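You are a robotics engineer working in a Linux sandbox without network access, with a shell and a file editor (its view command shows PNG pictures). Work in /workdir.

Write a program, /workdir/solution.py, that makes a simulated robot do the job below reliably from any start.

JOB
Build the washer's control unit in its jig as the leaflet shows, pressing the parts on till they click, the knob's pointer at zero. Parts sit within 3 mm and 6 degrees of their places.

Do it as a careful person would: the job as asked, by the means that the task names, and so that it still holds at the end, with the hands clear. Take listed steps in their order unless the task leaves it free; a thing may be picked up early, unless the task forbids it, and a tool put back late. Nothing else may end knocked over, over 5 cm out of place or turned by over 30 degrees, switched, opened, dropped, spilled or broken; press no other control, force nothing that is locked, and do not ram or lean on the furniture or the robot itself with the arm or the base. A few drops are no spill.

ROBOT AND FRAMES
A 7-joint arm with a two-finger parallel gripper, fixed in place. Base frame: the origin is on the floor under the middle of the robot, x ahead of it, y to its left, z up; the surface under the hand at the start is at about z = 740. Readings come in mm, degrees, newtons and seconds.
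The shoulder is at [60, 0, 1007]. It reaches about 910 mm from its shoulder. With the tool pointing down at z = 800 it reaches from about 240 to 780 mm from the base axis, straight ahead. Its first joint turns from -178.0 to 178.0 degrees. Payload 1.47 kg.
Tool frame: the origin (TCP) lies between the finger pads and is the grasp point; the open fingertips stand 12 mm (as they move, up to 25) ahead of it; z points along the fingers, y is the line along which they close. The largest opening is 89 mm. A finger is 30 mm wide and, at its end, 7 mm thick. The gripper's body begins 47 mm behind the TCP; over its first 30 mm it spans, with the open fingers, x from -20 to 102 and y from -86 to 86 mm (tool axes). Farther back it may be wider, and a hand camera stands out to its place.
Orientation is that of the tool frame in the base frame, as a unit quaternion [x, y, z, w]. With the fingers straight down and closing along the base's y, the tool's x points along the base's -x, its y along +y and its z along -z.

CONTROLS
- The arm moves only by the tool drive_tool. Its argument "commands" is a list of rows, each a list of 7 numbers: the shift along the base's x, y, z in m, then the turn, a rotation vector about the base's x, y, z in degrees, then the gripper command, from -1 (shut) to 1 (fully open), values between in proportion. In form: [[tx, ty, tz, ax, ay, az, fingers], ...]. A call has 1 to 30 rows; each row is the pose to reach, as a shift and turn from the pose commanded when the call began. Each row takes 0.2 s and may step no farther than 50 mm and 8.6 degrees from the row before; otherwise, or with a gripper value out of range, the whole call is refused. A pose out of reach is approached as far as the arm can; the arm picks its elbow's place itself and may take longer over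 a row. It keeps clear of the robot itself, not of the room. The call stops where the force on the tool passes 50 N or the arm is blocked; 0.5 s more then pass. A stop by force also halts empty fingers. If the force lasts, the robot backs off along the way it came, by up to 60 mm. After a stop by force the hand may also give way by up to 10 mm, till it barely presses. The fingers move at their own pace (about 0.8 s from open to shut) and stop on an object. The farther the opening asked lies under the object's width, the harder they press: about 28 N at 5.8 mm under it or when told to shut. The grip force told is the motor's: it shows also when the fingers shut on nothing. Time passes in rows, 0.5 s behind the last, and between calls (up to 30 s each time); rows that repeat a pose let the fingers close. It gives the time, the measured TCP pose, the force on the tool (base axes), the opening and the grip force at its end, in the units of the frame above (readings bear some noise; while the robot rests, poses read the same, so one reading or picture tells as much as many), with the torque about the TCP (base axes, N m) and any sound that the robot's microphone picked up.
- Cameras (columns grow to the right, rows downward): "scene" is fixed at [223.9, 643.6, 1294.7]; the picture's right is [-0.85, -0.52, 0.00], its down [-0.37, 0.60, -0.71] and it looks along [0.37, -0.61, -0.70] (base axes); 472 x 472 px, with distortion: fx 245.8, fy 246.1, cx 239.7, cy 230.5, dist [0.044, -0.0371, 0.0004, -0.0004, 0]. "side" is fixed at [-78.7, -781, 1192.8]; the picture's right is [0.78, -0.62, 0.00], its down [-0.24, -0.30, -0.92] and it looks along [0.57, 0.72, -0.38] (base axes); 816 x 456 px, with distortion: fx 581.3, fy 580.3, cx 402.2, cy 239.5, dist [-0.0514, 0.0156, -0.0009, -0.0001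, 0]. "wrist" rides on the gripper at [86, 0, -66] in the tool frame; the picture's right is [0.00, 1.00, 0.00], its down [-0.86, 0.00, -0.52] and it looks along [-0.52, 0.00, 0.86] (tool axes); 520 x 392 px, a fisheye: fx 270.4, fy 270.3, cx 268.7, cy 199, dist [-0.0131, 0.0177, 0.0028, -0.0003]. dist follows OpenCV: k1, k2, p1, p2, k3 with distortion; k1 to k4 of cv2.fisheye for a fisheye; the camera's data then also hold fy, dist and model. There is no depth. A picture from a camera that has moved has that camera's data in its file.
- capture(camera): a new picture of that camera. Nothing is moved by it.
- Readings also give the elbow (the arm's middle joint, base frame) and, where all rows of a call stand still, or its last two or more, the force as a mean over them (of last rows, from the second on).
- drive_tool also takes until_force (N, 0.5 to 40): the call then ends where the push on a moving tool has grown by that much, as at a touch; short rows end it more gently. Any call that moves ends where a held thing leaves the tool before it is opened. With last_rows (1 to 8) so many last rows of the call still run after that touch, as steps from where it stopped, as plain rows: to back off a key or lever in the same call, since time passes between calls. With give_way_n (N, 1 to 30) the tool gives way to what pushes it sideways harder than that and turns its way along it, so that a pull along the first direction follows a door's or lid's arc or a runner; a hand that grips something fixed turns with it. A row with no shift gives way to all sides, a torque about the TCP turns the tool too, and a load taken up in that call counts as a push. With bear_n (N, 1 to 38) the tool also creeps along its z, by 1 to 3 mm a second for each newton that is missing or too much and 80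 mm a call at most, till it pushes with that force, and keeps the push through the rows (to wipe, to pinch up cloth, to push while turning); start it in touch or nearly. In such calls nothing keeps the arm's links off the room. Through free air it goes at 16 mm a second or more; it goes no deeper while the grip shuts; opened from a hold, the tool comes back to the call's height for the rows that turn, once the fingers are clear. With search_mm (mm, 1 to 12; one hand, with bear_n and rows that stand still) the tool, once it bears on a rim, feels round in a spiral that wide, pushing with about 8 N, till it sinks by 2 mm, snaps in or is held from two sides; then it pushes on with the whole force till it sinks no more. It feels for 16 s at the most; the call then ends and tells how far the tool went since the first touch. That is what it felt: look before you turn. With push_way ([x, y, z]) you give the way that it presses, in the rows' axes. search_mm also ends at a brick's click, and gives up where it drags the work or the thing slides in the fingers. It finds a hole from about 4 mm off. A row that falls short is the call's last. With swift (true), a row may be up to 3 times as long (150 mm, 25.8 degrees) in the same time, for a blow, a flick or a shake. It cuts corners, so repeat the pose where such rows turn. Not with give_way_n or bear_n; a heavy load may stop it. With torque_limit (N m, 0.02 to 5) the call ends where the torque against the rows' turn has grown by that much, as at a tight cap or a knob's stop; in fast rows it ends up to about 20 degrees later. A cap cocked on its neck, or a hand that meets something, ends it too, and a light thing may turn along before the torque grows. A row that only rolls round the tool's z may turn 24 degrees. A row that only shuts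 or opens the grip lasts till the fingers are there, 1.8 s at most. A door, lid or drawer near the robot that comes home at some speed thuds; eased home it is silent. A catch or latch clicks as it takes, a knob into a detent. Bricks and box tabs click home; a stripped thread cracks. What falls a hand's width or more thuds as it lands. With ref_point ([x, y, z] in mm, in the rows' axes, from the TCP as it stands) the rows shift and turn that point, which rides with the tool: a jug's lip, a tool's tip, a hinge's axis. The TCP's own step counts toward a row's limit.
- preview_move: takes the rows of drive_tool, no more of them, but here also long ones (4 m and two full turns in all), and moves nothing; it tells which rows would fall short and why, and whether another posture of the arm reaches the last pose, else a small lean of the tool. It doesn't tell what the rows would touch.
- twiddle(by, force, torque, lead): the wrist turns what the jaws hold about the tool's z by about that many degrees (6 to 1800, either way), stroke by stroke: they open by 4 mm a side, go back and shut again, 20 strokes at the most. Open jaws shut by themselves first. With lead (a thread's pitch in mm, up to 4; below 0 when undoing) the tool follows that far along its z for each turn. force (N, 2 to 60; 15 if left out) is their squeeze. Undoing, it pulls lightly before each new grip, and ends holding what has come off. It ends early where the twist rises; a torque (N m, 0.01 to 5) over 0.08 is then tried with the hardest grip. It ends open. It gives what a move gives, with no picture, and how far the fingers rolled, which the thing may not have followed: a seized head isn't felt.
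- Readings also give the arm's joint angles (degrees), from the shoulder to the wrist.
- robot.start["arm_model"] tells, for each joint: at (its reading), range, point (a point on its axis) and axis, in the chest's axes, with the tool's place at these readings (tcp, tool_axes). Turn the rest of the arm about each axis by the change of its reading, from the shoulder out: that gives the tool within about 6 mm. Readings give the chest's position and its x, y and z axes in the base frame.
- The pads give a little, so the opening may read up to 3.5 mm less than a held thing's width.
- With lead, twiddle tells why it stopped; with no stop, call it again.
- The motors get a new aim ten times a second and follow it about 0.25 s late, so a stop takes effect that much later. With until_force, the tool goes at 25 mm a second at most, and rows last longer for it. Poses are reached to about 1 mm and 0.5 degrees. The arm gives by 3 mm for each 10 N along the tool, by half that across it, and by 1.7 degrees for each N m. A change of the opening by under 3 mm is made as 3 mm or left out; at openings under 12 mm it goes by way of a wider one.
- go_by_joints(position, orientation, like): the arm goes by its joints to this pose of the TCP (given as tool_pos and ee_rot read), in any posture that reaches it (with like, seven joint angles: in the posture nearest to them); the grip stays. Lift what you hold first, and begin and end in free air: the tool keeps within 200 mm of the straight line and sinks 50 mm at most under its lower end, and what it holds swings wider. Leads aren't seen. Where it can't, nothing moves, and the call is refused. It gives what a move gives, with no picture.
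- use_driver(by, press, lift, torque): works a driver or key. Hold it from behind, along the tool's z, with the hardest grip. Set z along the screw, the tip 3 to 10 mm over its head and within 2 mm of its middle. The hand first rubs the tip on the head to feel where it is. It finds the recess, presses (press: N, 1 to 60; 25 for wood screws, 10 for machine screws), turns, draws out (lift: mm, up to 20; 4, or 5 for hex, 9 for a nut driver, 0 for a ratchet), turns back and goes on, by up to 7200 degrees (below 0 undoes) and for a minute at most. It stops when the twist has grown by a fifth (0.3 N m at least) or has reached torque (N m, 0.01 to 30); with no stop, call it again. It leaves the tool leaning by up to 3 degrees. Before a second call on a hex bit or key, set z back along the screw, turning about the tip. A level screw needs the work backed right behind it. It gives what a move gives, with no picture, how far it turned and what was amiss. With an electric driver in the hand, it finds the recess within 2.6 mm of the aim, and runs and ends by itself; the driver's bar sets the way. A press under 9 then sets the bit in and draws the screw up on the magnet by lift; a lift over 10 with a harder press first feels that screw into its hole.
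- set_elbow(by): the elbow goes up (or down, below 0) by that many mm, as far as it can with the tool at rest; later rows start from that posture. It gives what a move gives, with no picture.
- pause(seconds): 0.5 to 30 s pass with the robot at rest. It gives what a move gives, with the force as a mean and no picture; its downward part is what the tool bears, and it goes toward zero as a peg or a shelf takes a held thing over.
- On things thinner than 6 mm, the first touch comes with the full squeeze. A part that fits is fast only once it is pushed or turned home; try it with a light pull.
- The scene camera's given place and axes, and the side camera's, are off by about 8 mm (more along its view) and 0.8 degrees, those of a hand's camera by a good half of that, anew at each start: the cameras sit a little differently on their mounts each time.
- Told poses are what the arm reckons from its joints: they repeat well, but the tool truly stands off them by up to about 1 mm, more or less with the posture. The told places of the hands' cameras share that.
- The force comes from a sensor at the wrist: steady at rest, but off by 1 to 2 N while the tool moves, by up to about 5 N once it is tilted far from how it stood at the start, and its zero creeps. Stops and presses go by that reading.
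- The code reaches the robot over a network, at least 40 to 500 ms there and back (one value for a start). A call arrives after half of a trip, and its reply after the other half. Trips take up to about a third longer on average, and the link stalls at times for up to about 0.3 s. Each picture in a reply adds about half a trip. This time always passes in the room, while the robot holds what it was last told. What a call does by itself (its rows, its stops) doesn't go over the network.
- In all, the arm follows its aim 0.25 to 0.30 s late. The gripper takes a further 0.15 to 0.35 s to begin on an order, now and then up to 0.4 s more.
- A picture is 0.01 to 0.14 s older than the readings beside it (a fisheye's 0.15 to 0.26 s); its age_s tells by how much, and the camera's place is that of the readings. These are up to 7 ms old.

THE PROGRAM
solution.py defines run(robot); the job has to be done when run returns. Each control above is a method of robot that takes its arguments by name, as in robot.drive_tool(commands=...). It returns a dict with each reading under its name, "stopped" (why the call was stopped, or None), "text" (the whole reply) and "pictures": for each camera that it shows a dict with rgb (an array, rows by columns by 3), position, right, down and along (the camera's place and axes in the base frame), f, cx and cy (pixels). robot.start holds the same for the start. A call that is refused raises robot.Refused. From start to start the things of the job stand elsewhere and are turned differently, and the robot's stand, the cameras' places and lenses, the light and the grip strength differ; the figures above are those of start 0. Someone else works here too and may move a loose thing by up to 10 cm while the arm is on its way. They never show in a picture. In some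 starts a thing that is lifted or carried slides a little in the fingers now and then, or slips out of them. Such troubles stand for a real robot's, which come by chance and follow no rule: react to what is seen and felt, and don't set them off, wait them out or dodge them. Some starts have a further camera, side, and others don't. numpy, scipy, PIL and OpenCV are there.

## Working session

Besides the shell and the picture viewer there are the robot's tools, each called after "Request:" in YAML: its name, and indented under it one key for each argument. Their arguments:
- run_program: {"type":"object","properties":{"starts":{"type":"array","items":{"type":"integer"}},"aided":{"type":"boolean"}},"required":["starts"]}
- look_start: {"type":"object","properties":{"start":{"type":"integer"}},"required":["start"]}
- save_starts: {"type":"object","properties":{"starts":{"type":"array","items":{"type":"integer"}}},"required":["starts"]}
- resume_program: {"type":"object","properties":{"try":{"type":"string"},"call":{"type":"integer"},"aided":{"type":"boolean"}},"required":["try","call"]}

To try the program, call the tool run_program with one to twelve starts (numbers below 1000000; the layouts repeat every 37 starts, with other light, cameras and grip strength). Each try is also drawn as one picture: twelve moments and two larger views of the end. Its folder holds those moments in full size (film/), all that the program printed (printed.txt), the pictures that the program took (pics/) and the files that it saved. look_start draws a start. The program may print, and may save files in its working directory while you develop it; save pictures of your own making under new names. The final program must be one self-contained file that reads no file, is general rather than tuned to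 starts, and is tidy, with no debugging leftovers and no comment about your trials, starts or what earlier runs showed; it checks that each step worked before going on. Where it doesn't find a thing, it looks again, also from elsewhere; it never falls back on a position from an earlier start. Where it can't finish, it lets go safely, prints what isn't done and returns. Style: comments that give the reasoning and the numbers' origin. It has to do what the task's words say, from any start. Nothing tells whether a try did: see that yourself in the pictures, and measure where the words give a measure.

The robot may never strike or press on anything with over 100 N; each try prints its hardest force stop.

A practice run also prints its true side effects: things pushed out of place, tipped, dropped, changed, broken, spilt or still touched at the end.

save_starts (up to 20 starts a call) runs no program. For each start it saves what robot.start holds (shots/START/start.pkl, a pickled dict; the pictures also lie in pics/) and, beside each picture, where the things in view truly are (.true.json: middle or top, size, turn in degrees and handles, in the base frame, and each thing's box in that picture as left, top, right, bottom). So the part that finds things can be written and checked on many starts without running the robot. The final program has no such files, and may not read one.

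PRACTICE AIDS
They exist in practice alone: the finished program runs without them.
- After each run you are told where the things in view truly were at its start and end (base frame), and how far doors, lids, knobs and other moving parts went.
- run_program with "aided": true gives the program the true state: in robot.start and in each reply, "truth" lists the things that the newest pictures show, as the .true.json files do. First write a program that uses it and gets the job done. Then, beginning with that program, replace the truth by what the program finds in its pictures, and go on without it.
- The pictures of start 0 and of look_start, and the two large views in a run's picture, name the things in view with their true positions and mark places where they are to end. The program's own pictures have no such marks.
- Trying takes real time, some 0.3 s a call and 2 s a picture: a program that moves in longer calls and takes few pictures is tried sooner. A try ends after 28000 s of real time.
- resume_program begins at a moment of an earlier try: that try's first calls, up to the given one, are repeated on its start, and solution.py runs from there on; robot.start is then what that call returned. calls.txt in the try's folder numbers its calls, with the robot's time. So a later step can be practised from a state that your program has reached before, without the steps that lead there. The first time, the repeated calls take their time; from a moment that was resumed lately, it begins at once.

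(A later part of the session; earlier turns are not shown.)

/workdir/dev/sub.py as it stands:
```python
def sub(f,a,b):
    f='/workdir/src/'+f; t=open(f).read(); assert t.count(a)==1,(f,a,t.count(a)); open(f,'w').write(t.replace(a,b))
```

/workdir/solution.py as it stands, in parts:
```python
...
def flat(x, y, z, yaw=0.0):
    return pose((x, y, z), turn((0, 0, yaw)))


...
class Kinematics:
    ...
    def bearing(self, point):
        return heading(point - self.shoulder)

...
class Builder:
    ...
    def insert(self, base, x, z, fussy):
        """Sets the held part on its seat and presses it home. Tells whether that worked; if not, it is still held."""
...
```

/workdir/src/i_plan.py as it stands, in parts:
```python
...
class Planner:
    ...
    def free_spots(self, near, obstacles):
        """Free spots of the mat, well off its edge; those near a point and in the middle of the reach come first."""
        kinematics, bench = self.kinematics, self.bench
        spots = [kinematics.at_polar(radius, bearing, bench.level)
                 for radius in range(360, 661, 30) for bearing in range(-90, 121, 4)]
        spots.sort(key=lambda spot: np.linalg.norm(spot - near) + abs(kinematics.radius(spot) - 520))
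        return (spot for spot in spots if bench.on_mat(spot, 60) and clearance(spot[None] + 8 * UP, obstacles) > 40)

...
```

```bash
cd /workdir && grep -n "free_spots" src/*.py && python3 dev/ev.py '034_*' | tail -60
```

```text
src/i_plan.py:253:    def free_spots(self, near, obstacles):
src/i_plan.py:272:                  for spot in self.free_spots(thing.middle, obstacles) for turned in (0, 30, -30, 60, -60, 90, -90, 180))
src/j_build.py:502:        for spot in planner.free_spots(point, obstacles):
## 034_start128 1100.3 c586 v115 END 993.30 72.08
   housing 0 |  123.9 c68 v18 truth in tool unit housing [ 1.64 0.46 -0.2 ] 0.41 0
   capacitor |  216.1 c121 v29 touch [-0.23 -0.22 3.7 ] [ 0. -0. 0.21] (0.00 0.00 -0.30) False 15.90
   buzzer 38 |  414.2 c215 v44 touch [0.65 0.14 4.1 ] [-0.08 -0.24 0.34] (0.10 -0.40 0.00) False 12.80
   dial ring |  626.2 c328 !! stopped in row 13: the held thing left the tool; the commanded pose is now the measured one [] 13.9
   dial ring |  626.2 c328 v64 DROPPED [599.7 19.16 784.11] [70.95 95.58 44.5 ] 13.90
   dial ring |  649.1 c343 v67 looked round (<dial ring [590.6 -20.6] 0 b=0.62>)
   grey cap  |  961.6 c507 !! stopped in row 6: the held thing left the tool; the commanded pose is now the measured one [] 0.0
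   grey cap  |  961.6 c507 v98 DROPPED [505.36 0.61 813.91] [89.48 1.23 74.3 ] 0.00
## 034_start129  973.1 c556 v104 END 909.91 70.43
   circuit b |  154.5 c95 !! the held thing left the tool; the commanded pose is now the measured one ['heard: thud'] 0.0
   circuit b |  154.5 c95 v24 DROPPED [542.96 300.33 881.93] [-210.15 38.38 142.12] 0.00
   buzzer 38 |  462.4 c262 v53 touch [-0.14 0.85 4.8 ] [ 0.16 0. -0.13] (-0.70 -0.10 -0.30) False 12.70
   display b |  711.8 c406 !! stopped in row 3: it sank and bears again, or is held from two sides; the commanded pose is now the measured one [] 28.1
   display b |  711.8 c406 v78 search [ 1.61 -1.59 3.7 ] [-0.32 -0.49 1.14] (-0.30 -1.40 0.80) False 28.10
   grey cap  |  916.6 c521 v98 touch [-0.1 0.83 4.9 ] [-0.16 0.16 -0.25] (-0.10 -0.90 0.00) False 14.00
## 034_start130 1035.2 c511 v96 END 887.41 60.92
   red cap - |  819.4 c407 v78 touch [-0.72 -0.33 4.1 ] [ 0.16 0.16 -0.14] (-1.40 0.00 0.60) False 13.70
   green cap | 1016.3 c500 v94 touch [-0.88 0.23 4.6 ] [-0.16 -0. 0.04] (-0.40 0.00 0.50) False 13.70
## 034_start131 1065.8 c553 v101 END 1018.83 61.26
   relay 110 |  565.0 c289 v56 NOTE bad grip
   relay 110 |  597.8 c307 v59 touch [-0.25 -0.19 4. ] [-0.11 0.04 -0.07] (0.20 1.20 0.20) False 18.90
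   fascia 0 |  624.9 c322 v62 refitted <fascia [214.7 780.4] -63 b=0.43> 0.43
   fascia 0 |  656.4 c338 v64 refitted <fascia [198.9 645.9] 168 b=0.46> 0.46
   grey cap  |  916.2 c474 v87 touch [-0.35 -0.35 4. ] [-0.04 -0.11 -0.29] (0.20 1.30 0.60) False 14.10
   grey cap  |  958.1 c496 v91 touch [-0.01 0.89 4.8 ] [-0.17 0.19 -0.07] (0.00 0.80 1.10) False 14.10
   grey cap  | 1004.0 c519 v95 touch [-0.06 0.46 4.8 ] [-0.13 0.3 0.44] (0.10 1.00 1.50) False 13.60
   green cap | 1047.5 c542 v99 touch [0.17 0.05 4.5 ] [ 0.11 -0.04 0.05] (-0.20 0.80 1.90) False 14.10
## 034_start132 1076.5 c561 v106 END 1022.12 70.18
   housing 0 |  122.5 c65 v18 refitted <housing [ 90.5 515.5] -47 b=0.47> 0.47
   circuit b |  169.2 c92 v23 NOTE bad grip
   circuit b |  176.9 c98 v24 refitted <circuit board [165.8 650.1] -33 b=0.00> 0.15
   circuit b |  185.9 c104 v26 looked round (<circuit board [136.7 688.9] -32 b=0.81>)
   circuit b |  185.9 c104 v26 seen circuit board None None
   red cap - |  851.3 c447 v86 touch [-0.03 -0.59 4.9 ] [-0.3 -0.12 -0.04] (-0.50 0.00 1.30) False 13.70
## 034_start133 1106.8 c532 v97 END 1004.21 64.09
   circuit b |  187.1 c99 v25 touch [-0.33 0.55 9. ] [ 0. 0.16 -0.01] (-0.40 0.40 -0.10) False 22.10
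   fascia 0 |  607.9 c298 v59 !! REFUSED it found no way there; nothing moved [465.18 362.26 890.31] [ 44.05 9.64 0. 124.32 -20.9 30.58 -131.34] [ 38.1 65.1 0.4 34.
   fascia 0 |  662.0 c312 v60 refitted <fascia [461.3 362.2] -168 b=0.49> 0.49
## 034_start134 1304.7 c681 v140 END 1137.96 86.78
   housing 0 |  129.9 c69 !! stopped in row 5: the held thing left the tool; the commanded pose is now the measured one [] 48.5
   housing 0 |  129.9 c69 v19 DROPPED [354.75 262.21 871.85] [-273.4 -96.58 131.75] 48.50
   display m |  453.0 c233 v49 touch [-0.42 0.18 3.7 ] [-0.24 -0.24 0.04] (-0.30 0.10 0.30) False 22.10
   relay 86 |  591.0 c302 v61 touch [-0.09 -0.19 4.2 ] [-0.33 0.16 -0.32] (-0.20 0.30 0.10) False 18.70
   relay 110 |  625.0 c320 !! stopped in row 18: the held thing left the tool; the commanded pose is now the measured one [] 0.0
   relay 110 |  625.0 c320 v64 DROPPED [ 572.49 -105.95 788.6 ] [ 96.88 117.52 48.5 ] 0.00
   relay 110 |  647.2 c335 v67 looked round (<relay [ 572.6 -104.3] 142 b=0.76>)
   fascia 0 |  735.2 c380 v78 refitted <fascia [594.8 403.2] -116 b=0.47> 0.47
## 034_start135  880.0 c523 v96 END 861.55 64.19
   red cap - |  707.0 c420 v78 touch [-0.75 -0.59 3.9 ] [-0.45 -0.19 -0.1 ] (-0.70 -0.20 -0.70) False 13.90
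   green cap |  864.4 c512 v94 touch [-0.46 0.56 4.6 ] [-0.06 0.15 0.04] (-0.50 0.50 0.30) False 13.90
## 034_start136 1296.3 c722 v141 END 1220.17 91.43
   circuit b |  158.5 c95 !! stopped in row 4: the held thing left the tool; the commanded pose is now the measured one [] 0.0
   circuit b |  158.5 c95 v24 DROPPED [109.69 637.26 869.61] [-333.48 -26.7 130.11] 0.00
   buzzer 38 |  430.1 c245 v51 touch [0.11 0.89 3.8 ] [ 0. -0. 0.09] (-0.30 -0.50 0.20) False 12.70
   fascia 0 |  603.5 c340 v67 refitted <fascia [245.2 710.8] 114 b=0.49> 0.49
   fascia 0 |  612.4 c345 v68 !! REFUSED it found no way there; nothing moved [235.01 606.89 889.31] [ 75.41 29.07 0. 92.99 -6.82 49.58 -144.54] [ 73.3 57.6 0.6 44.
   dial ring |  708.4 c388 !! stopped in row 13: the held thing left the tool; the commanded pose is now the measured one [] 2.5
   dial ring |  708.4 c388 v74 DROPPED [240.96 402.6 818.4 ] [-74.64 -99.49 78.9 ] 2.50
   dial ring |  730.0 c403 v77 looked round (<dial ring [258.3 400.5] 0 b=0.62>)
```

```bash
cd /workdir && ls; ls tries 2>/dev/null | tail -20; cat dev/tidy.py; cat dev/ends.py
```

```text
__pycache__
dev
pics
runs
shots
solution.py
src
start0
tmp
"""Builds the final solution.py: src without its logging."""
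import glob,re,ast,builtins,symtable
text='\n\n\n'.join(open(f).read().strip('\n') for f in sorted(glob.glob('/workdir/src/[a-y]_*.py')))+'\n'
text=text.replace('''    def say(self, *words):
        pass

''','')
text=re.sub(r"        if not kind.long:\n            self.say\('inspected'.*\n",'',text)
text=''.join(l for l in text.splitlines(True) if not re.match(r"\s*(self\.say\(|builder\.say\(|state = lambda name|state\(')",l))
assert 'say' not in re.findall(r'\w+',text)
tree=ast.parse(text)
open('/workdir/solution.py','w').write(text)
for i,l in enumerate(text.splitlines(),1):
    if len(l)>120 or l!=l.rstrip(): print('line',i,len(l),l[:70])
# unused names, attributes and locals
words=re.findall(r'\w+',text)
for node in ast.walk(tree):
    names=[node.name] if isinstance(node,(ast.FunctionDef,ast.ClassDef)) else [a.asname or a.name for a in node.names] if isinstance(node,(ast.Import,ast.ImportFrom)) else []
    for n in names:
        if words.count(n)<2 and not n.startswith('__'): print('unused',n)
    if isinstance(node,ast.FunctionDef):
        st={n.id for n in ast.walk(node) if isinstance(n,ast.Name) and isinstance(n.ctx,ast.Store)}|{a.arg for a in node.args.args}
        ld={n.id for n in ast.walk(node) if isinstance(n,ast.Name) and isinstance(n.ctx,ast.Load)}
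        if st-ld-{'_','self'}: print('unused local',node.name,st-ld-{'_','self'})
st={n.attr for n in ast.walk(tree) if isinstance(n,ast.Attribute) and isinstance(n.ctx,ast.Store)}
ld={n.attr for n in ast.walk(tree) if isinstance(n,ast.Attribute) and isinstance(n.ctx,ast.Load)}
print('unused attributes',st-ld)
top=symtable.symtable(text,'s','exec'); known={s.get_name() for s in top.get_symbols() if s.is_assigned() or s.is_imported() or s.is_namespace()}|set(dir(builtins))
def walk(t):
    for s in t.get_symbols():
        if s.is_global() and s.get_name() not in known: print('undefined',s.get_name())
    for c in t.get_children(): walk(c)
walk(top)
exec(compile(text,'solution.py','exec'),{'__name__':'x'}) if False else None
print(len(text.splitlines()),'lines')
"""The last wrist picture of each run, cropped round the unit: ends.py PATTERN"""
import sys,glob,cv2,numpy as np
ims=[]
for run in sorted(glob.glob('/workdir/runs/'+sys.argv[1]),key=lambda r:int(r.split('start')[-1])):
    f=sorted(glob.glob(run+'/pics/*_wrist.png'),key=lambda f:int(f.split('/')[-1].split('_')[0]))[-1]
    im=cv2.imread(f)[5:290,205:335]
    im=cv2.resize((255*(im/255.)**.8).astype(np.uint8),None,fx=2.2,fy=2.2,interpolation=cv2.INTER_CUBIC)
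    cv2.putText(im,run.split('start')[-1],(3,22),0,.8,(0,255,255),2); ims.append(im)
while len(ims)%6 and len(ims)>6: ims.append(0*ims[0])
cv2.imwrite('/workdir/tmp/ends.png',np.vstack([np.hstack(ims[k:k+6]) for k in range(0,len(ims),6)]))
```

```bash
cd /workdir && python3 dev/ends.py '034_*' && grep -h -E "emptied|thud" runs/034_*/printed.txt | cut -c1-220 | head -30; sed -n 245,285p src/i_plan.py
```

```text
                    rated.append((grasp.cost + 6 * max(0.0, 8 - room) + turning / 30, grasp))
            # The search for a place takes seconds where there is none, so few grasps get one.
            for _, grasp in sorted(rated, key=itemgetter(0))[:4]:
                place = None if grasp.use == 'seat' else self.resting_place(thing, grasp)
                if grasp.use == 'seat' or place is not None:
                    return grasp, place
        return None

    def free_spots(self, near, obstacles):
        """Free spots of the mat, well off its edge; those near a point and in the middle of the reach come first."""
        kinematics, bench = self.kinematics, self.bench
        spots = [kinematics.at_polar(radius, bearing, bench.level)
                 for radius in range(360, 661, 30) for bearing in range(-90, 121, 4)]
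        spots.sort(key=lambda spot: np.linalg.norm(spot - near) + abs(kinematics.radius(spot) - 520))
        return (spot for spot in spots if bench.on_mat(spot, 60) and clearance(spot[None] + 8 * UP, obstacles) > 40)

    def resting_place(self, thing, grasp):
        """A free spot within easy reach where the grasp can leave the thing and the next can take it.

        Returns the thing's frame as it is let go and as it then lies, or None.
        """
        kinematics, bench = self.kinematics, self.bench
        held, obstacles = inverse(grasp.tool) @ thing.frame, self.obstacles(but=thing)
        released = swung(thing, grasp.tool, grasp.swing).grounded()
        settled = swung(thing, grasp.tool, 90 * np.sign(grasp.swing)).grounded()
        facing, own = heading((released @ inverse(held))[:3, 1]) - 90, Thing(thing.kind, settled).bulk.points()
        places = (flat(*spot, kinematics.bearing(spot) - facing + turned)
                  for spot in self.free_spots(thing.middle, obstacles) for turned in (0, 30, -30, 60, -60, 90, -90, 180))
        free = (place for place in places
                if bench.on_mat(apply(place, own), 30).all() and clearance(apply(place, own), obstacles) > 28)
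        for place in islice(free, 400):
            later = self.grasps(Thing(thing.kind, place @ settled))
            if (self.room(place @ released @ inverse(held), grasp.opening, obstacles) > 8
                    and any(self.room(then.tool, then.opening, obstacles) > 3 for then in later)):
                return place @ released, place @ settled
        return None

    def low_way(self, joints, start, end, points):
        """Poses on the joints' direct way from one to the other, as low as the points (tool frame) allow; or None.

        40 mm over the bench, they pass over every loose part, wherever it may lie by now.
```

View /workdir/tmp/ends.png

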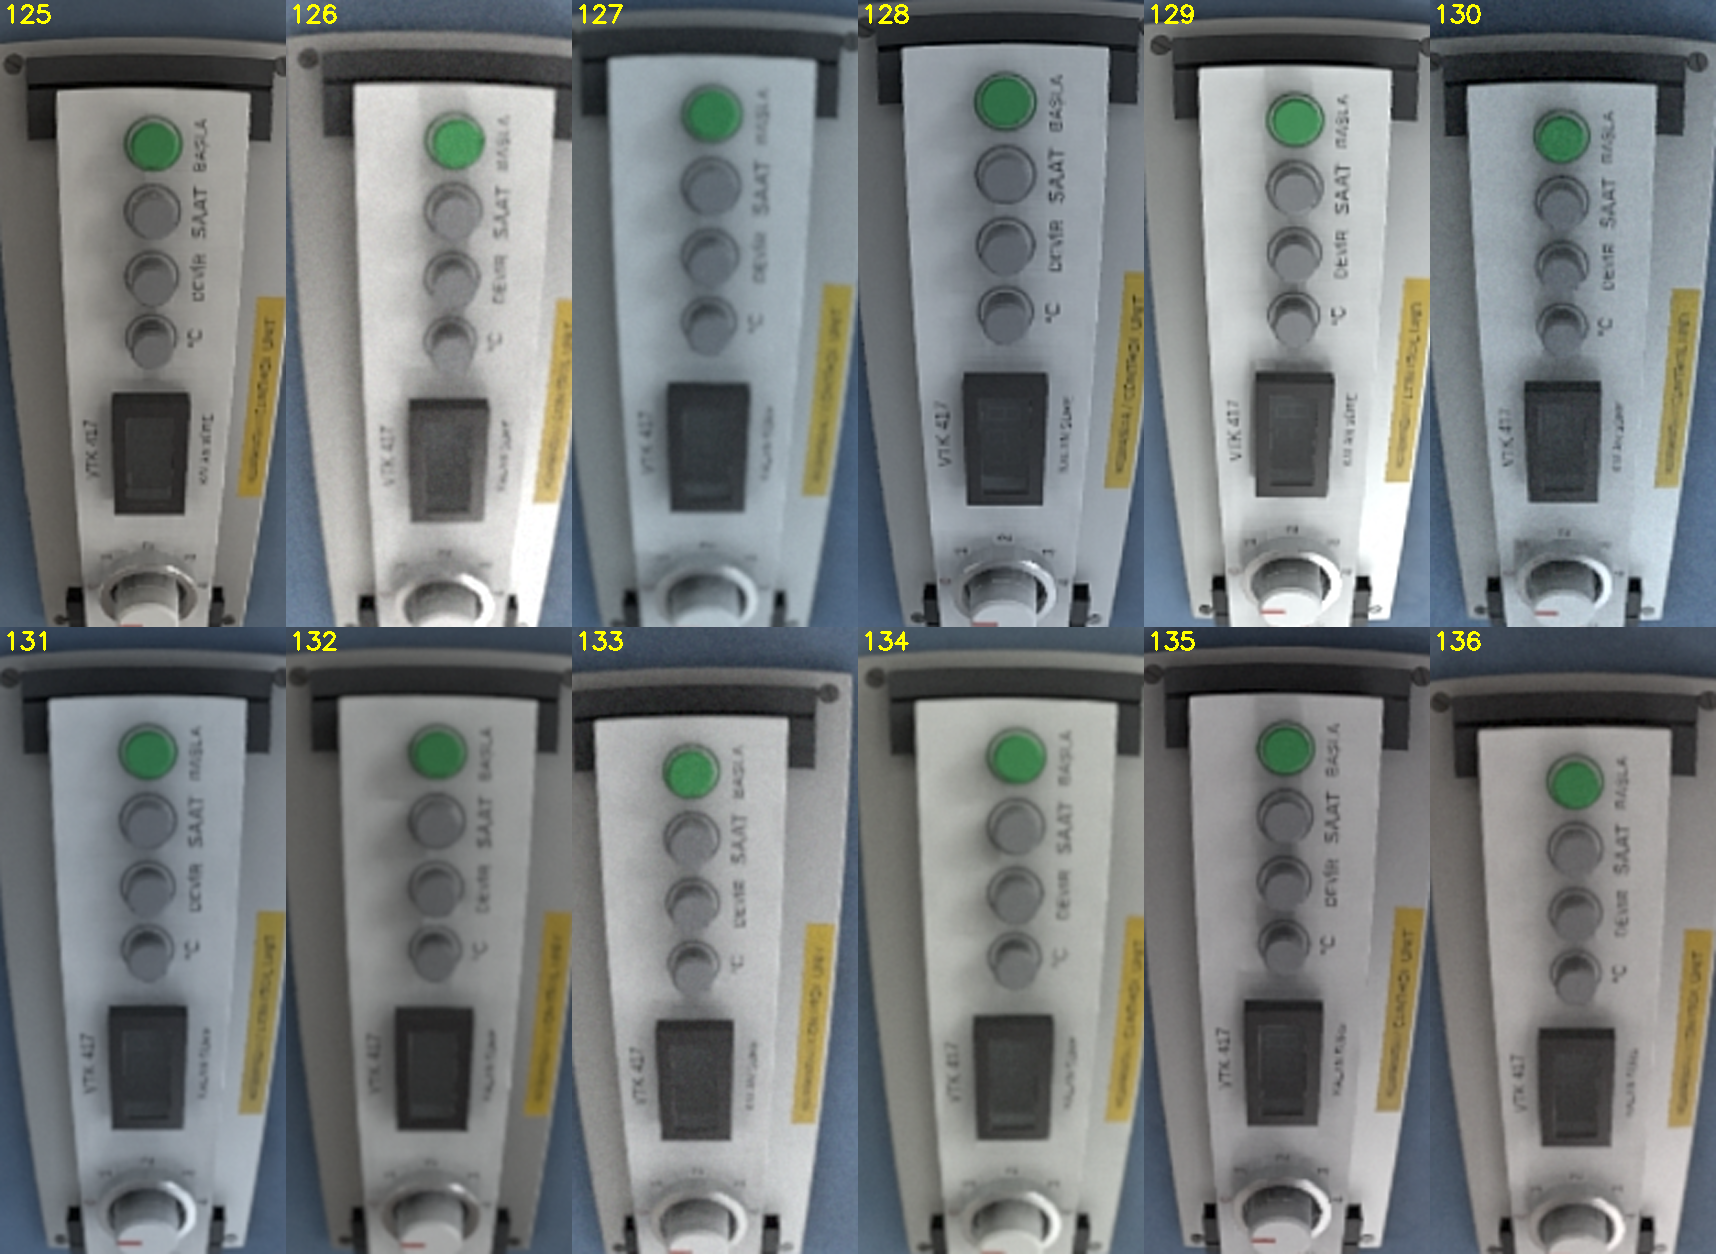

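```bash
cd /workdir && python3 - <<'E'
import sys; sys.path.insert(0,'dev')
from sub import sub
sub('i_plan.py','''        places = (flat(*spot, kinematics.bearing(spot) - facing + turned)
                  for spot in self.free_spots(thing.middle, obstacles) for turned in (0, 30, -30, 60, -60, 90, -90, 180))
''','''        places = (flat(*spot, kinematics.bearing(spot) - facing + turned)
                  for spot in self.free_spots(thing.middle, obstacles)
                  for turned in (0, 30, -30, 60, -60, 90, -90, 180))
''')
E
python3 dev/tidy.py; sed -n 1,420p solution.py
```

```text
unused run
unused attributes set()
2178 lines
"""Builds the washer's control unit in its jig, by sight and touch.

The wrist camera alone is used: it comes nearest, and its mounting error can be
measured on the jig. The arm first surveys the bench. Then, for each step of the
leaflet, it

  1. looks at the part from close by and takes it, first standing it up or
     bringing it nearer if need be;
  2. holds it over its seat and measures both in one picture;
  3. lowers it till it touches, and presses while giving way sideways, till the
     catch is heard;
  4. lets go and checks that the part has stayed home.

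A part that has been moved, or has slipped from the fingers, is looked for and
taken again.
"""

import re
from contextlib import suppress
from dataclasses import dataclass
from itertools import islice, pairwise, product, zip_longest
from operator import itemgetter

import cv2
import numpy as np
from scipy.spatial import ConvexHull
from scipy.spatial.transform import Rotation


# ---------------------------------------------------------------- geometry
# Poses are 4 x 4 matrices, lengths are in mm and angles in degrees.

UP = np.array([0.0, 0.0, 1.0])


def turn(vector):
    """The rotation matrix of a rotation vector."""
    return cv2.Rodrigues(np.radians(np.array(vector, float)))[0]


def turn_of(matrix):
    """The rotation vector of a rotation matrix."""
    return Rotation.from_matrix(matrix[:3, :3]).as_rotvec(degrees=True)


def pose(position=(0, 0, 0), rotation=None):
    out = np.eye(4)
    out[:3, 3] = position
    if rotation is not None:
        out[:3, :3] = rotation
    return out


def shift(x=0.0, y=0.0, z=0.0):
    return pose((x, y, z))


def spin(x=0.0, y=0.0, z=0.0):
    return pose(rotation=turn((x, y, z)))


def flat(x, y, z, yaw=0.0):
    return pose((x, y, z), turn((0, 0, yaw)))


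def inverse(frame):
    return pose(-frame[:3, :3].T @ frame[:3, 3], frame[:3, :3].T)


def apply(frame, points):
    return np.asarray(points, float) @ frame[:3, :3].T + frame[:3, 3]


def nudged(frame, step):
    """The frame shifted by step[:3] and turned by step[3:], in its own axes."""
    return frame @ pose(step[:3], turn(step[3:6]))


def wrap(angle, period=360.0):
    return (angle + period / 2) % period - period / 2


def heading(vector):
    return float(np.degrees(np.arctan2(vector[1], vector[0])))


def direction(yaw):
    return np.array([np.cos(np.radians(yaw)), np.sin(np.radians(yaw)), 0.0])


def yaw_of(frame):
    return heading(frame[:3, 0])


def lattice(xs, ys, zs):
    return np.array(list(product(xs, ys, zs)), float)


def gap(a, b):
    """The distance of two poses, seen from above."""
    return float(np.linalg.norm(a[:2, 3] - b[:2, 3]))


# ---------------------------------------------------------------- shapes

CORNERS = ((-1, -1), (1, -1), (1, 1), (-1, 1))


class Shape:
    """A rigid thing as the camera sees it: its edges, and the solids that hide them."""

    def __init__(self, spacing=1.0):
        self.spacing = spacing
        self.points, self.tangents, self.brighter = [], [], []
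        self.boxes, self.drums = [], []

    def edge(self, points, tangents, brighter=0):
        """brighter is 1 if, seen from above, the edge's left side is the brighter one; -1: the right; 0: either."""
        self.points.append(points)
        self.tangents.append(tangents)
        self.brighter.append(brighter)
        return self

    def line(self, a, b, brighter=0):
        a, b = np.array(a, float), np.array(b, float)
        length = np.linalg.norm(b - a)
        count = max(2, int(length / self.spacing))
        # Corners are blurred in a picture, so the samples keep 0.8 mm off them.
        along = np.linspace(0.8, length - 0.8, count)[:, None] / length
        return self.edge(a + along * (b - a), np.tile((b - a) / length, (count, 1)), brighter)

    def outline(self, corners, z, brighter=0):
        for a, b in zip(corners, corners[1:] + corners[:1]):
            self.line((*a, z), (*b, z), brighter)
        return self

    def rectangle(self, x, y, length, width, z, brighter=0):
        """Like a circle, it runs anticlockwise: its left side is its inside."""
        return self.outline([(x + i * length / 2, y + j * width / 2) for i, j in CORNERS], z, brighter)

    def circle(self, x, y, diameter, z, brighter=0):
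        a = np.linspace(0, 2 * np.pi, max(16, int(np.pi * diameter / self.spacing)), endpoint=False)
        return self.edge(np.c_[x + diameter / 2 * np.cos(a), y + diameter / 2 * np.sin(a), 0 * a + z],
                         np.c_[-np.sin(a), np.cos(a), 0 * a], brighter)

    def solid(self, x, y, length, width, low, high):
        self.boxes.append([[x - length / 2, y - width / 2, low], [x + length / 2, y + width / 2, high]])
        return self

    def box(self, x, y, length, width, low, high, hollow=False):
        self.rectangle(x, y, length, width, high).rectangle(x, y, length, width, low)
        if high - low > 4:
            for i, j in CORNERS:
                corner = (x + i * length / 2, y + j * width / 2)
                self.line((*corner, low), (*corner, high))
        if not hollow:
            return self.solid(x, y, length, width, low, high)
        for side in (-1, 1):
            self.solid(x, y + side * (width / 2 - 2), length, 4, low, high)
            self.solid(x + side * (length / 2 - 2), y, 4, width, low, high)
        return self

    def drum(self, x, y, diameter, low, high, bevel=0.0):
        """An upright cylinder, its top edge bevelled at 45 degrees."""
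        self.circle(x, y, diameter - 2 * bevel, high).circle(x, y, diameter, low)
        self.drums.append((x, y, diameter / 2, low, high - bevel))
        if bevel:
            self.circle(x, y, diameter, high - bevel)
            self.drums.append((x, y, diameter / 2 - bevel, high - bevel, high))
        return self

    def joined(self, other, x, z):
        """A new shape: this one with the other set on it."""
        both, offset = Shape(self.spacing), np.array([x, 0, z])
        both.points = self.points + [points + offset for points in other.points]
        both.tangents, both.brighter = self.tangents + other.tangents, self.brighter + other.brighter
        both.boxes = self.boxes + [np.array(box) + offset for box in other.boxes]
        both.drums = self.drums + [np.array(drum) + (x, 0, 0, z, z) for drum in other.drums]
        return both

    def hides(self, eye, points, margin=-0.15):
        """Which of the points the solids, grown by the margin, hide from the eye."""
        ray = points - eye
        ray = np.where(np.abs(ray) < 1e-9, 1e-9, ray)
        hidden = np.zeros(len(points), bool)
        for low, high in self.boxes:
            a, b = (np.array(low) - margin - eye) / ray, (np.array(high) + margin - eye) / ray
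            enter, leave = np.minimum(a, b).max(1), np.maximum(a, b).min(1)
            hidden |= (enter < leave) & (enter < 1) & (leave > 0)
        for x, y, radius, low, high in self.drums:
            off = eye[:2] - (x, y)
            square = (ray[:, :2] ** 2).sum(1)
            middle = -(ray[:, :2] @ off) / square
            spread = middle ** 2 - (off @ off - (radius + margin) ** 2) / square
            half = np.sqrt(np.maximum(spread, 0))
            a, b = (low - margin - eye[2]) / ray[:, 2], (high + margin - eye[2]) / ray[:, 2]
            enter = np.maximum(middle - half, np.minimum(a, b))
            leave = np.minimum(middle + half, np.maximum(a, b))
            hidden |= (spread > 0) & (enter < leave) & (enter < 1) & (leave > 0)
        return hidden

    def edges(self, eye):
        """The points, tangents, edge numbers and brighter sides of what the eye sees."""
        points, tangents = list(self.points), list(self.tangents)
        for x, y, radius, low, high in self.drums:
            distance = np.hypot(eye[0] - x, eye[1] - y)
            if distance > 1.5 * radius and high - low > 2:
                z = np.linspace(low + 0.8, high - 0.8, max(2, int((high - low) / self.spacing)))
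                for side in (-1, 1):
                    a = np.arctan2(eye[1] - y, eye[0] - x) + side * np.arccos(radius / distance)
                    points.append(np.c_[0 * z + x + radius * np.cos(a), 0 * z + y + radius * np.sin(a), z])
                    tangents.append(np.tile(UP, (len(z), 1)))
        number = np.concatenate([np.full(len(p), i) for i, p in enumerate(points)])
        brighter = np.r_[self.brighter, np.zeros(len(points))][number]
        points, tangents = np.vstack(points), np.vstack(tangents)
        seen = ~self.hides(eye, points)
        return points[seen], tangents[seen], number[seen], brighter[seen]


@dataclass
class Bulk:
    """The room that something takes up: a box or a drum, by the frame at its middle and its half sizes."""
    frame: np.ndarray
    half: np.ndarray
    round: bool = False

    def points(self):
        return apply(self.frame, lattice(*(np.linspace(-half, half, int(half / 6) + 2) for half in self.half)))

    def distances(self, points):
        """How far each of the points is from it; below zero if inside."""
        local = np.abs(apply(inverse(self.frame), points))
        if self.round:
            local[..., 0], local[..., 1] = np.hypot(local[..., 0], local[..., 1]), 0
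        over = local - self.half
        return np.linalg.norm(np.maximum(over, 0), axis=-1) + np.minimum(over.max(-1), 0)

    def top_over(self, points):
        """The height of its top if it stands over or under any of the points; else zero."""
        middle = self.frame[2, 3]
        over = self.distances(points * (1, 1, 0) + middle * UP).min() < 0
        return over * (middle + np.abs(self.frame[2, :3]) @ self.half)

    def hides(self, eye, points, margin):
        (x, y, z), to_own = self.half, inverse(self.frame)
        return Shape().solid(0, 0, 2 * x, 2 * y, -z, z).hides(apply(to_own, eye), apply(to_own, points), margin)


def clearance(points, bulks):
    return min((bulk.distances(points).min() for bulk in bulks), default=np.inf)


# ---------------------------------------------------------------- pictures

# How far the fingertips stand ahead of the TCP at each opening, found by
# touching the bench with them.
TIP_DEPTH = ((0, 8, 18, 31, 44, 58, 71, 89), (24.5, 25.0, 25.3, 24.9, 23.9, 21.7, 18.5, 12.3))


def tip_depth(opening):
    return float(np.interp(opening, *TIP_DEPTH))


def finger_solids(opening):
    """The fingers and their links in the tool frame (30 mm wide, 7 mm thick at the end)."""
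    tip, solids = tip_depth(opening), Shape()
    for side in (-1, 1):
        solids.solid(0, side * (opening / 2 + 4), 30, 8, tip - 60, tip)
        solids.solid(0, side * (opening / 2 + 20), 38, 32, -70, tip - 42)
    return solids.solid(0, 0, 76, 170, -110, -47)


class View:
    """A picture of the wrist camera, with the tool's pose and opening at that time."""

    def __init__(self, picture, tool, opening, mount):
        self.rgb = picture['rgb']
        # The square root evens out the grain between dark and bright parts.
        self.tones = cv2.GaussianBlur(np.sqrt(self.rgb.astype(np.float32) + 6) * 16, (0, 0), 0.6)
        logs = np.log(cv2.GaussianBlur(self.rgb.astype(np.float32), (0, 0), 0.9) + 3)
        # Blueness, greenness and brightness as logarithms: light and exposure only add to them.
        self.tints = logs @ np.float32([[-1, 0, 1], [-0.5, 1, -0.5], [1 / 3, 1 / 3, 1 / 3]]).T
        self.focal = np.array([picture['f'], picture['fy']])
        self.centre = np.array([picture['cx'], picture['cy']])
        self.dist = np.array(picture['dist'], float)
        self.tool, self.opening = tool, opening
        self.fingers = finger_solids(opening)
        self.remount(mount)

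    def remount(self, mount):
        """Sets the camera's frame in the tool's."""
        self.mount, self.camera = mount, self.tool @ mount
        self.eye = self.camera[:3, 3]

    def bend(self, angle):
        square = angle ** 2
        return angle * (1 + square * np.polyval(self.dist[::-1], square))

    def project(self, points, camera=None):
        camera = self.camera if camera is None else camera
        local = (points - camera[:3, 3]) @ camera[:3, :3]
        off_axis = np.hypot(local[..., 0], local[..., 1]) + 1e-9
        scale = self.bend(np.minimum(np.arctan2(off_axis, local[..., 2]), 1.5)) / off_axis
        return self.centre + self.focal * local[..., :2] * scale[..., None]

    def rays(self, pixels):
        local = (np.asarray(pixels, float) - self.centre) / self.focal
        bent = np.linalg.norm(local, axis=-1, keepdims=True) + 1e-9
        angle = bent
        for _ in range(6):
            angle = angle + bent - self.bend(angle)
        return np.concatenate([local / bent * np.sin(angle), np.cos(angle)], -1) @ self.camera[:3, :3].T

    def on_level(self, pixels, z):
        rays = self.rays(pixels)
        return self.eye + rays * (z - self.eye[2]) / np.minimum(rays[..., 2:], -1e-3)

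    def inside(self, pixels, border=5):
        """Whether pixels lie in the picture and in the lens's image circle."""
        rows, columns = self.rgb.shape[:2]
        u, v = pixels[..., 0], pixels[..., 1]
        return ((u > border) & (u < columns - 1 - border) & (v > border) & (v < rows - 1 - border)
                & (np.hypot(u - columns / 2, v - rows / 2) < 0.53 * columns - border))

    def shows(self, points, margin=1.5):
        to_tool = inverse(self.tool)
        return self.inside(self.project(points)) & ~self.fingers.hides(
            apply(to_tool, self.eye), apply(to_tool, points), margin)

    def sample(self, pixels, image=None):
        pixels = pixels.astype(np.float32)
        return cv2.remap(self.tones if image is None else image, pixels[..., 0], pixels[..., 1],
                         cv2.INTER_LINEAR, borderMode=cv2.BORDER_REPLICATE)

    def silhouette(self, points):
        """The mask of the points' hull."""
        hull = cv2.convexHull(np.int32(16 * self.project(points)))
        return cv2.fillConvexPoly(np.zeros(self.rgb.shape[:2], np.uint8), hull, 1, shift=4) > 0


def grown(mask, pixels):
    return cv2.dilate(np.uint8(mask), np.ones((2 * pixels + 1,) * 2)) > 0


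def pixels_of(mask):
    return np.argwhere(mask)[:, ::-1]


def centre_of(mask, otherwise=None):
    moments = cv2.moments(mask.view(np.uint8), True)
    return np.array([moments['m10'], moments['m01']]) / moments['m00'] if moments['m00'] else otherwise


# ---------------------------------------------------------------- fitting shapes to pictures

class Edges:
    """A shape's edges as predicted in one view, and where the picture really has them."""

    STEP = 0.5      # pixels between the samples across an edge
    FAINT = 3.0     # tone steps per pixel that grain and soft shadows reach

    def __init__(self, view, shape, frame, reach, covers=()):
        points, tangents, number, brighter = shape.edges(apply(inverse(frame), view.eye))
        world = apply(frame, points)
        seen = view.shows(world, 0.5)
        for cover, where in covers:
            to_cover = inverse(where)
            seen &= ~cover.hides(apply(to_cover, view.eye), apply(to_cover, world), 0.5)
        pixels = view.project(world)
        along = (view.project(world + 0.1 * tangents @ frame[:3, :3].T) - pixels) * 10
        stretch = np.linalg.norm(along, axis=1)
        # An edge that points at the camera shrinks to nothing and tells nothing.
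        scale = view.focal[0] / np.linalg.norm(world - view.eye, axis=1)
        seen &= stretch > 0.25 * scale
        self.view, self.points, self.number, self.brighter = view, points[seen], number[seen], brighter[seen]
        self.normals = along[seen, ::-1] / stretch[seen, None] * (1, -1)
        self.pixels, self.reach = pixels[seen], reach
        self.foreshortening = np.minimum(1, stretch[seen] / scale[seen])
        self.tolerance = np.maximum(0.9, 0.4 * scale[seen])     # the blur, or the 0.4 mm to which the shapes are known
        if len(self.points):
            self.contrast = self.contrast_across()
            self.offset, self.strength = self.nearest_edge()
            self.weight = self.foreshortening / (1 + (1.5 * self.FAINT / self.strength) ** 2)

    def contrast_across(self):
        """For each sample, the picture's slope at each step from -reach to +reach."""
        across = np.arange(-self.reach - self.STEP, self.reach + 1.5 * self.STEP, self.STEP)
        profile = self.view.sample(self.pixels[:, None] + across[None, :, None] * self.normals[:, None])
        slope = profile[:, 2:] - profile[:, :-2]
        # Averaging with the neighbours on the same edge lifts faint edges out of the grain.
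        total, count = slope.copy(), np.ones(len(slope))
        for k in (1, 2):
            near = np.linalg.norm(self.pixels[k:] - self.pixels[:-k], axis=1) < 12
            same = (self.number[k:] == self.number[:-k]) & near
            total[k:] += slope[:-k] * same[:, None, None]
            total[:-k] += slope[k:] * same[:, None, None]
            count[k:] += same
            count[:-k] += same
        slope = total / count[:, None, None]
        # Shadows change the brightness alone, so a change of colour counts double.
        grey = slope.mean(2, keepdims=True)
        size = np.sqrt(grey[..., 0] ** 2 + 4 * ((slope - grey) ** 2).mean(2))
        return size * (grey[..., 0] * self.brighter[:, None] >= 0)

    def nearest_edge(self):
        """The offset and strength of the peak of contrast that is both near and clear."""
        size = self.contrast
        inner, across = size[:, 1:-1], np.arange(1, size.shape[1] - 1) * self.STEP - self.reach
        peak = (inner >= size[:, :-2]) & (inner >= size[:, 2:])
        merit = peak * inner / (inner + 2 * self.FAINT) * np.exp(-0.5 * (across / (0.8 * self.reach)) ** 2)
        best, row = merit.argmax(1), np.arange(len(size))
        left, middle, right = size[row, best], size[row, best + 1], size[row, best + 2]
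        fraction = np.clip(0.5 * (left - right) / np.minimum(left - 2 * middle + right, -1e-6), -0.5, 0.5)
        return across[best] + fraction * self.STEP, middle * (merit.max(1) > 0) + 1e-6

    def travel(self, frame, camera=None):
        """How many pixels each sample moves across its edge if the shape is at this frame."""
        return ((self.view.project(apply(frame, self.points), camera) - self.pixels) * self.normals).sum(1)

    def misses(self, frame, camera=None):
```

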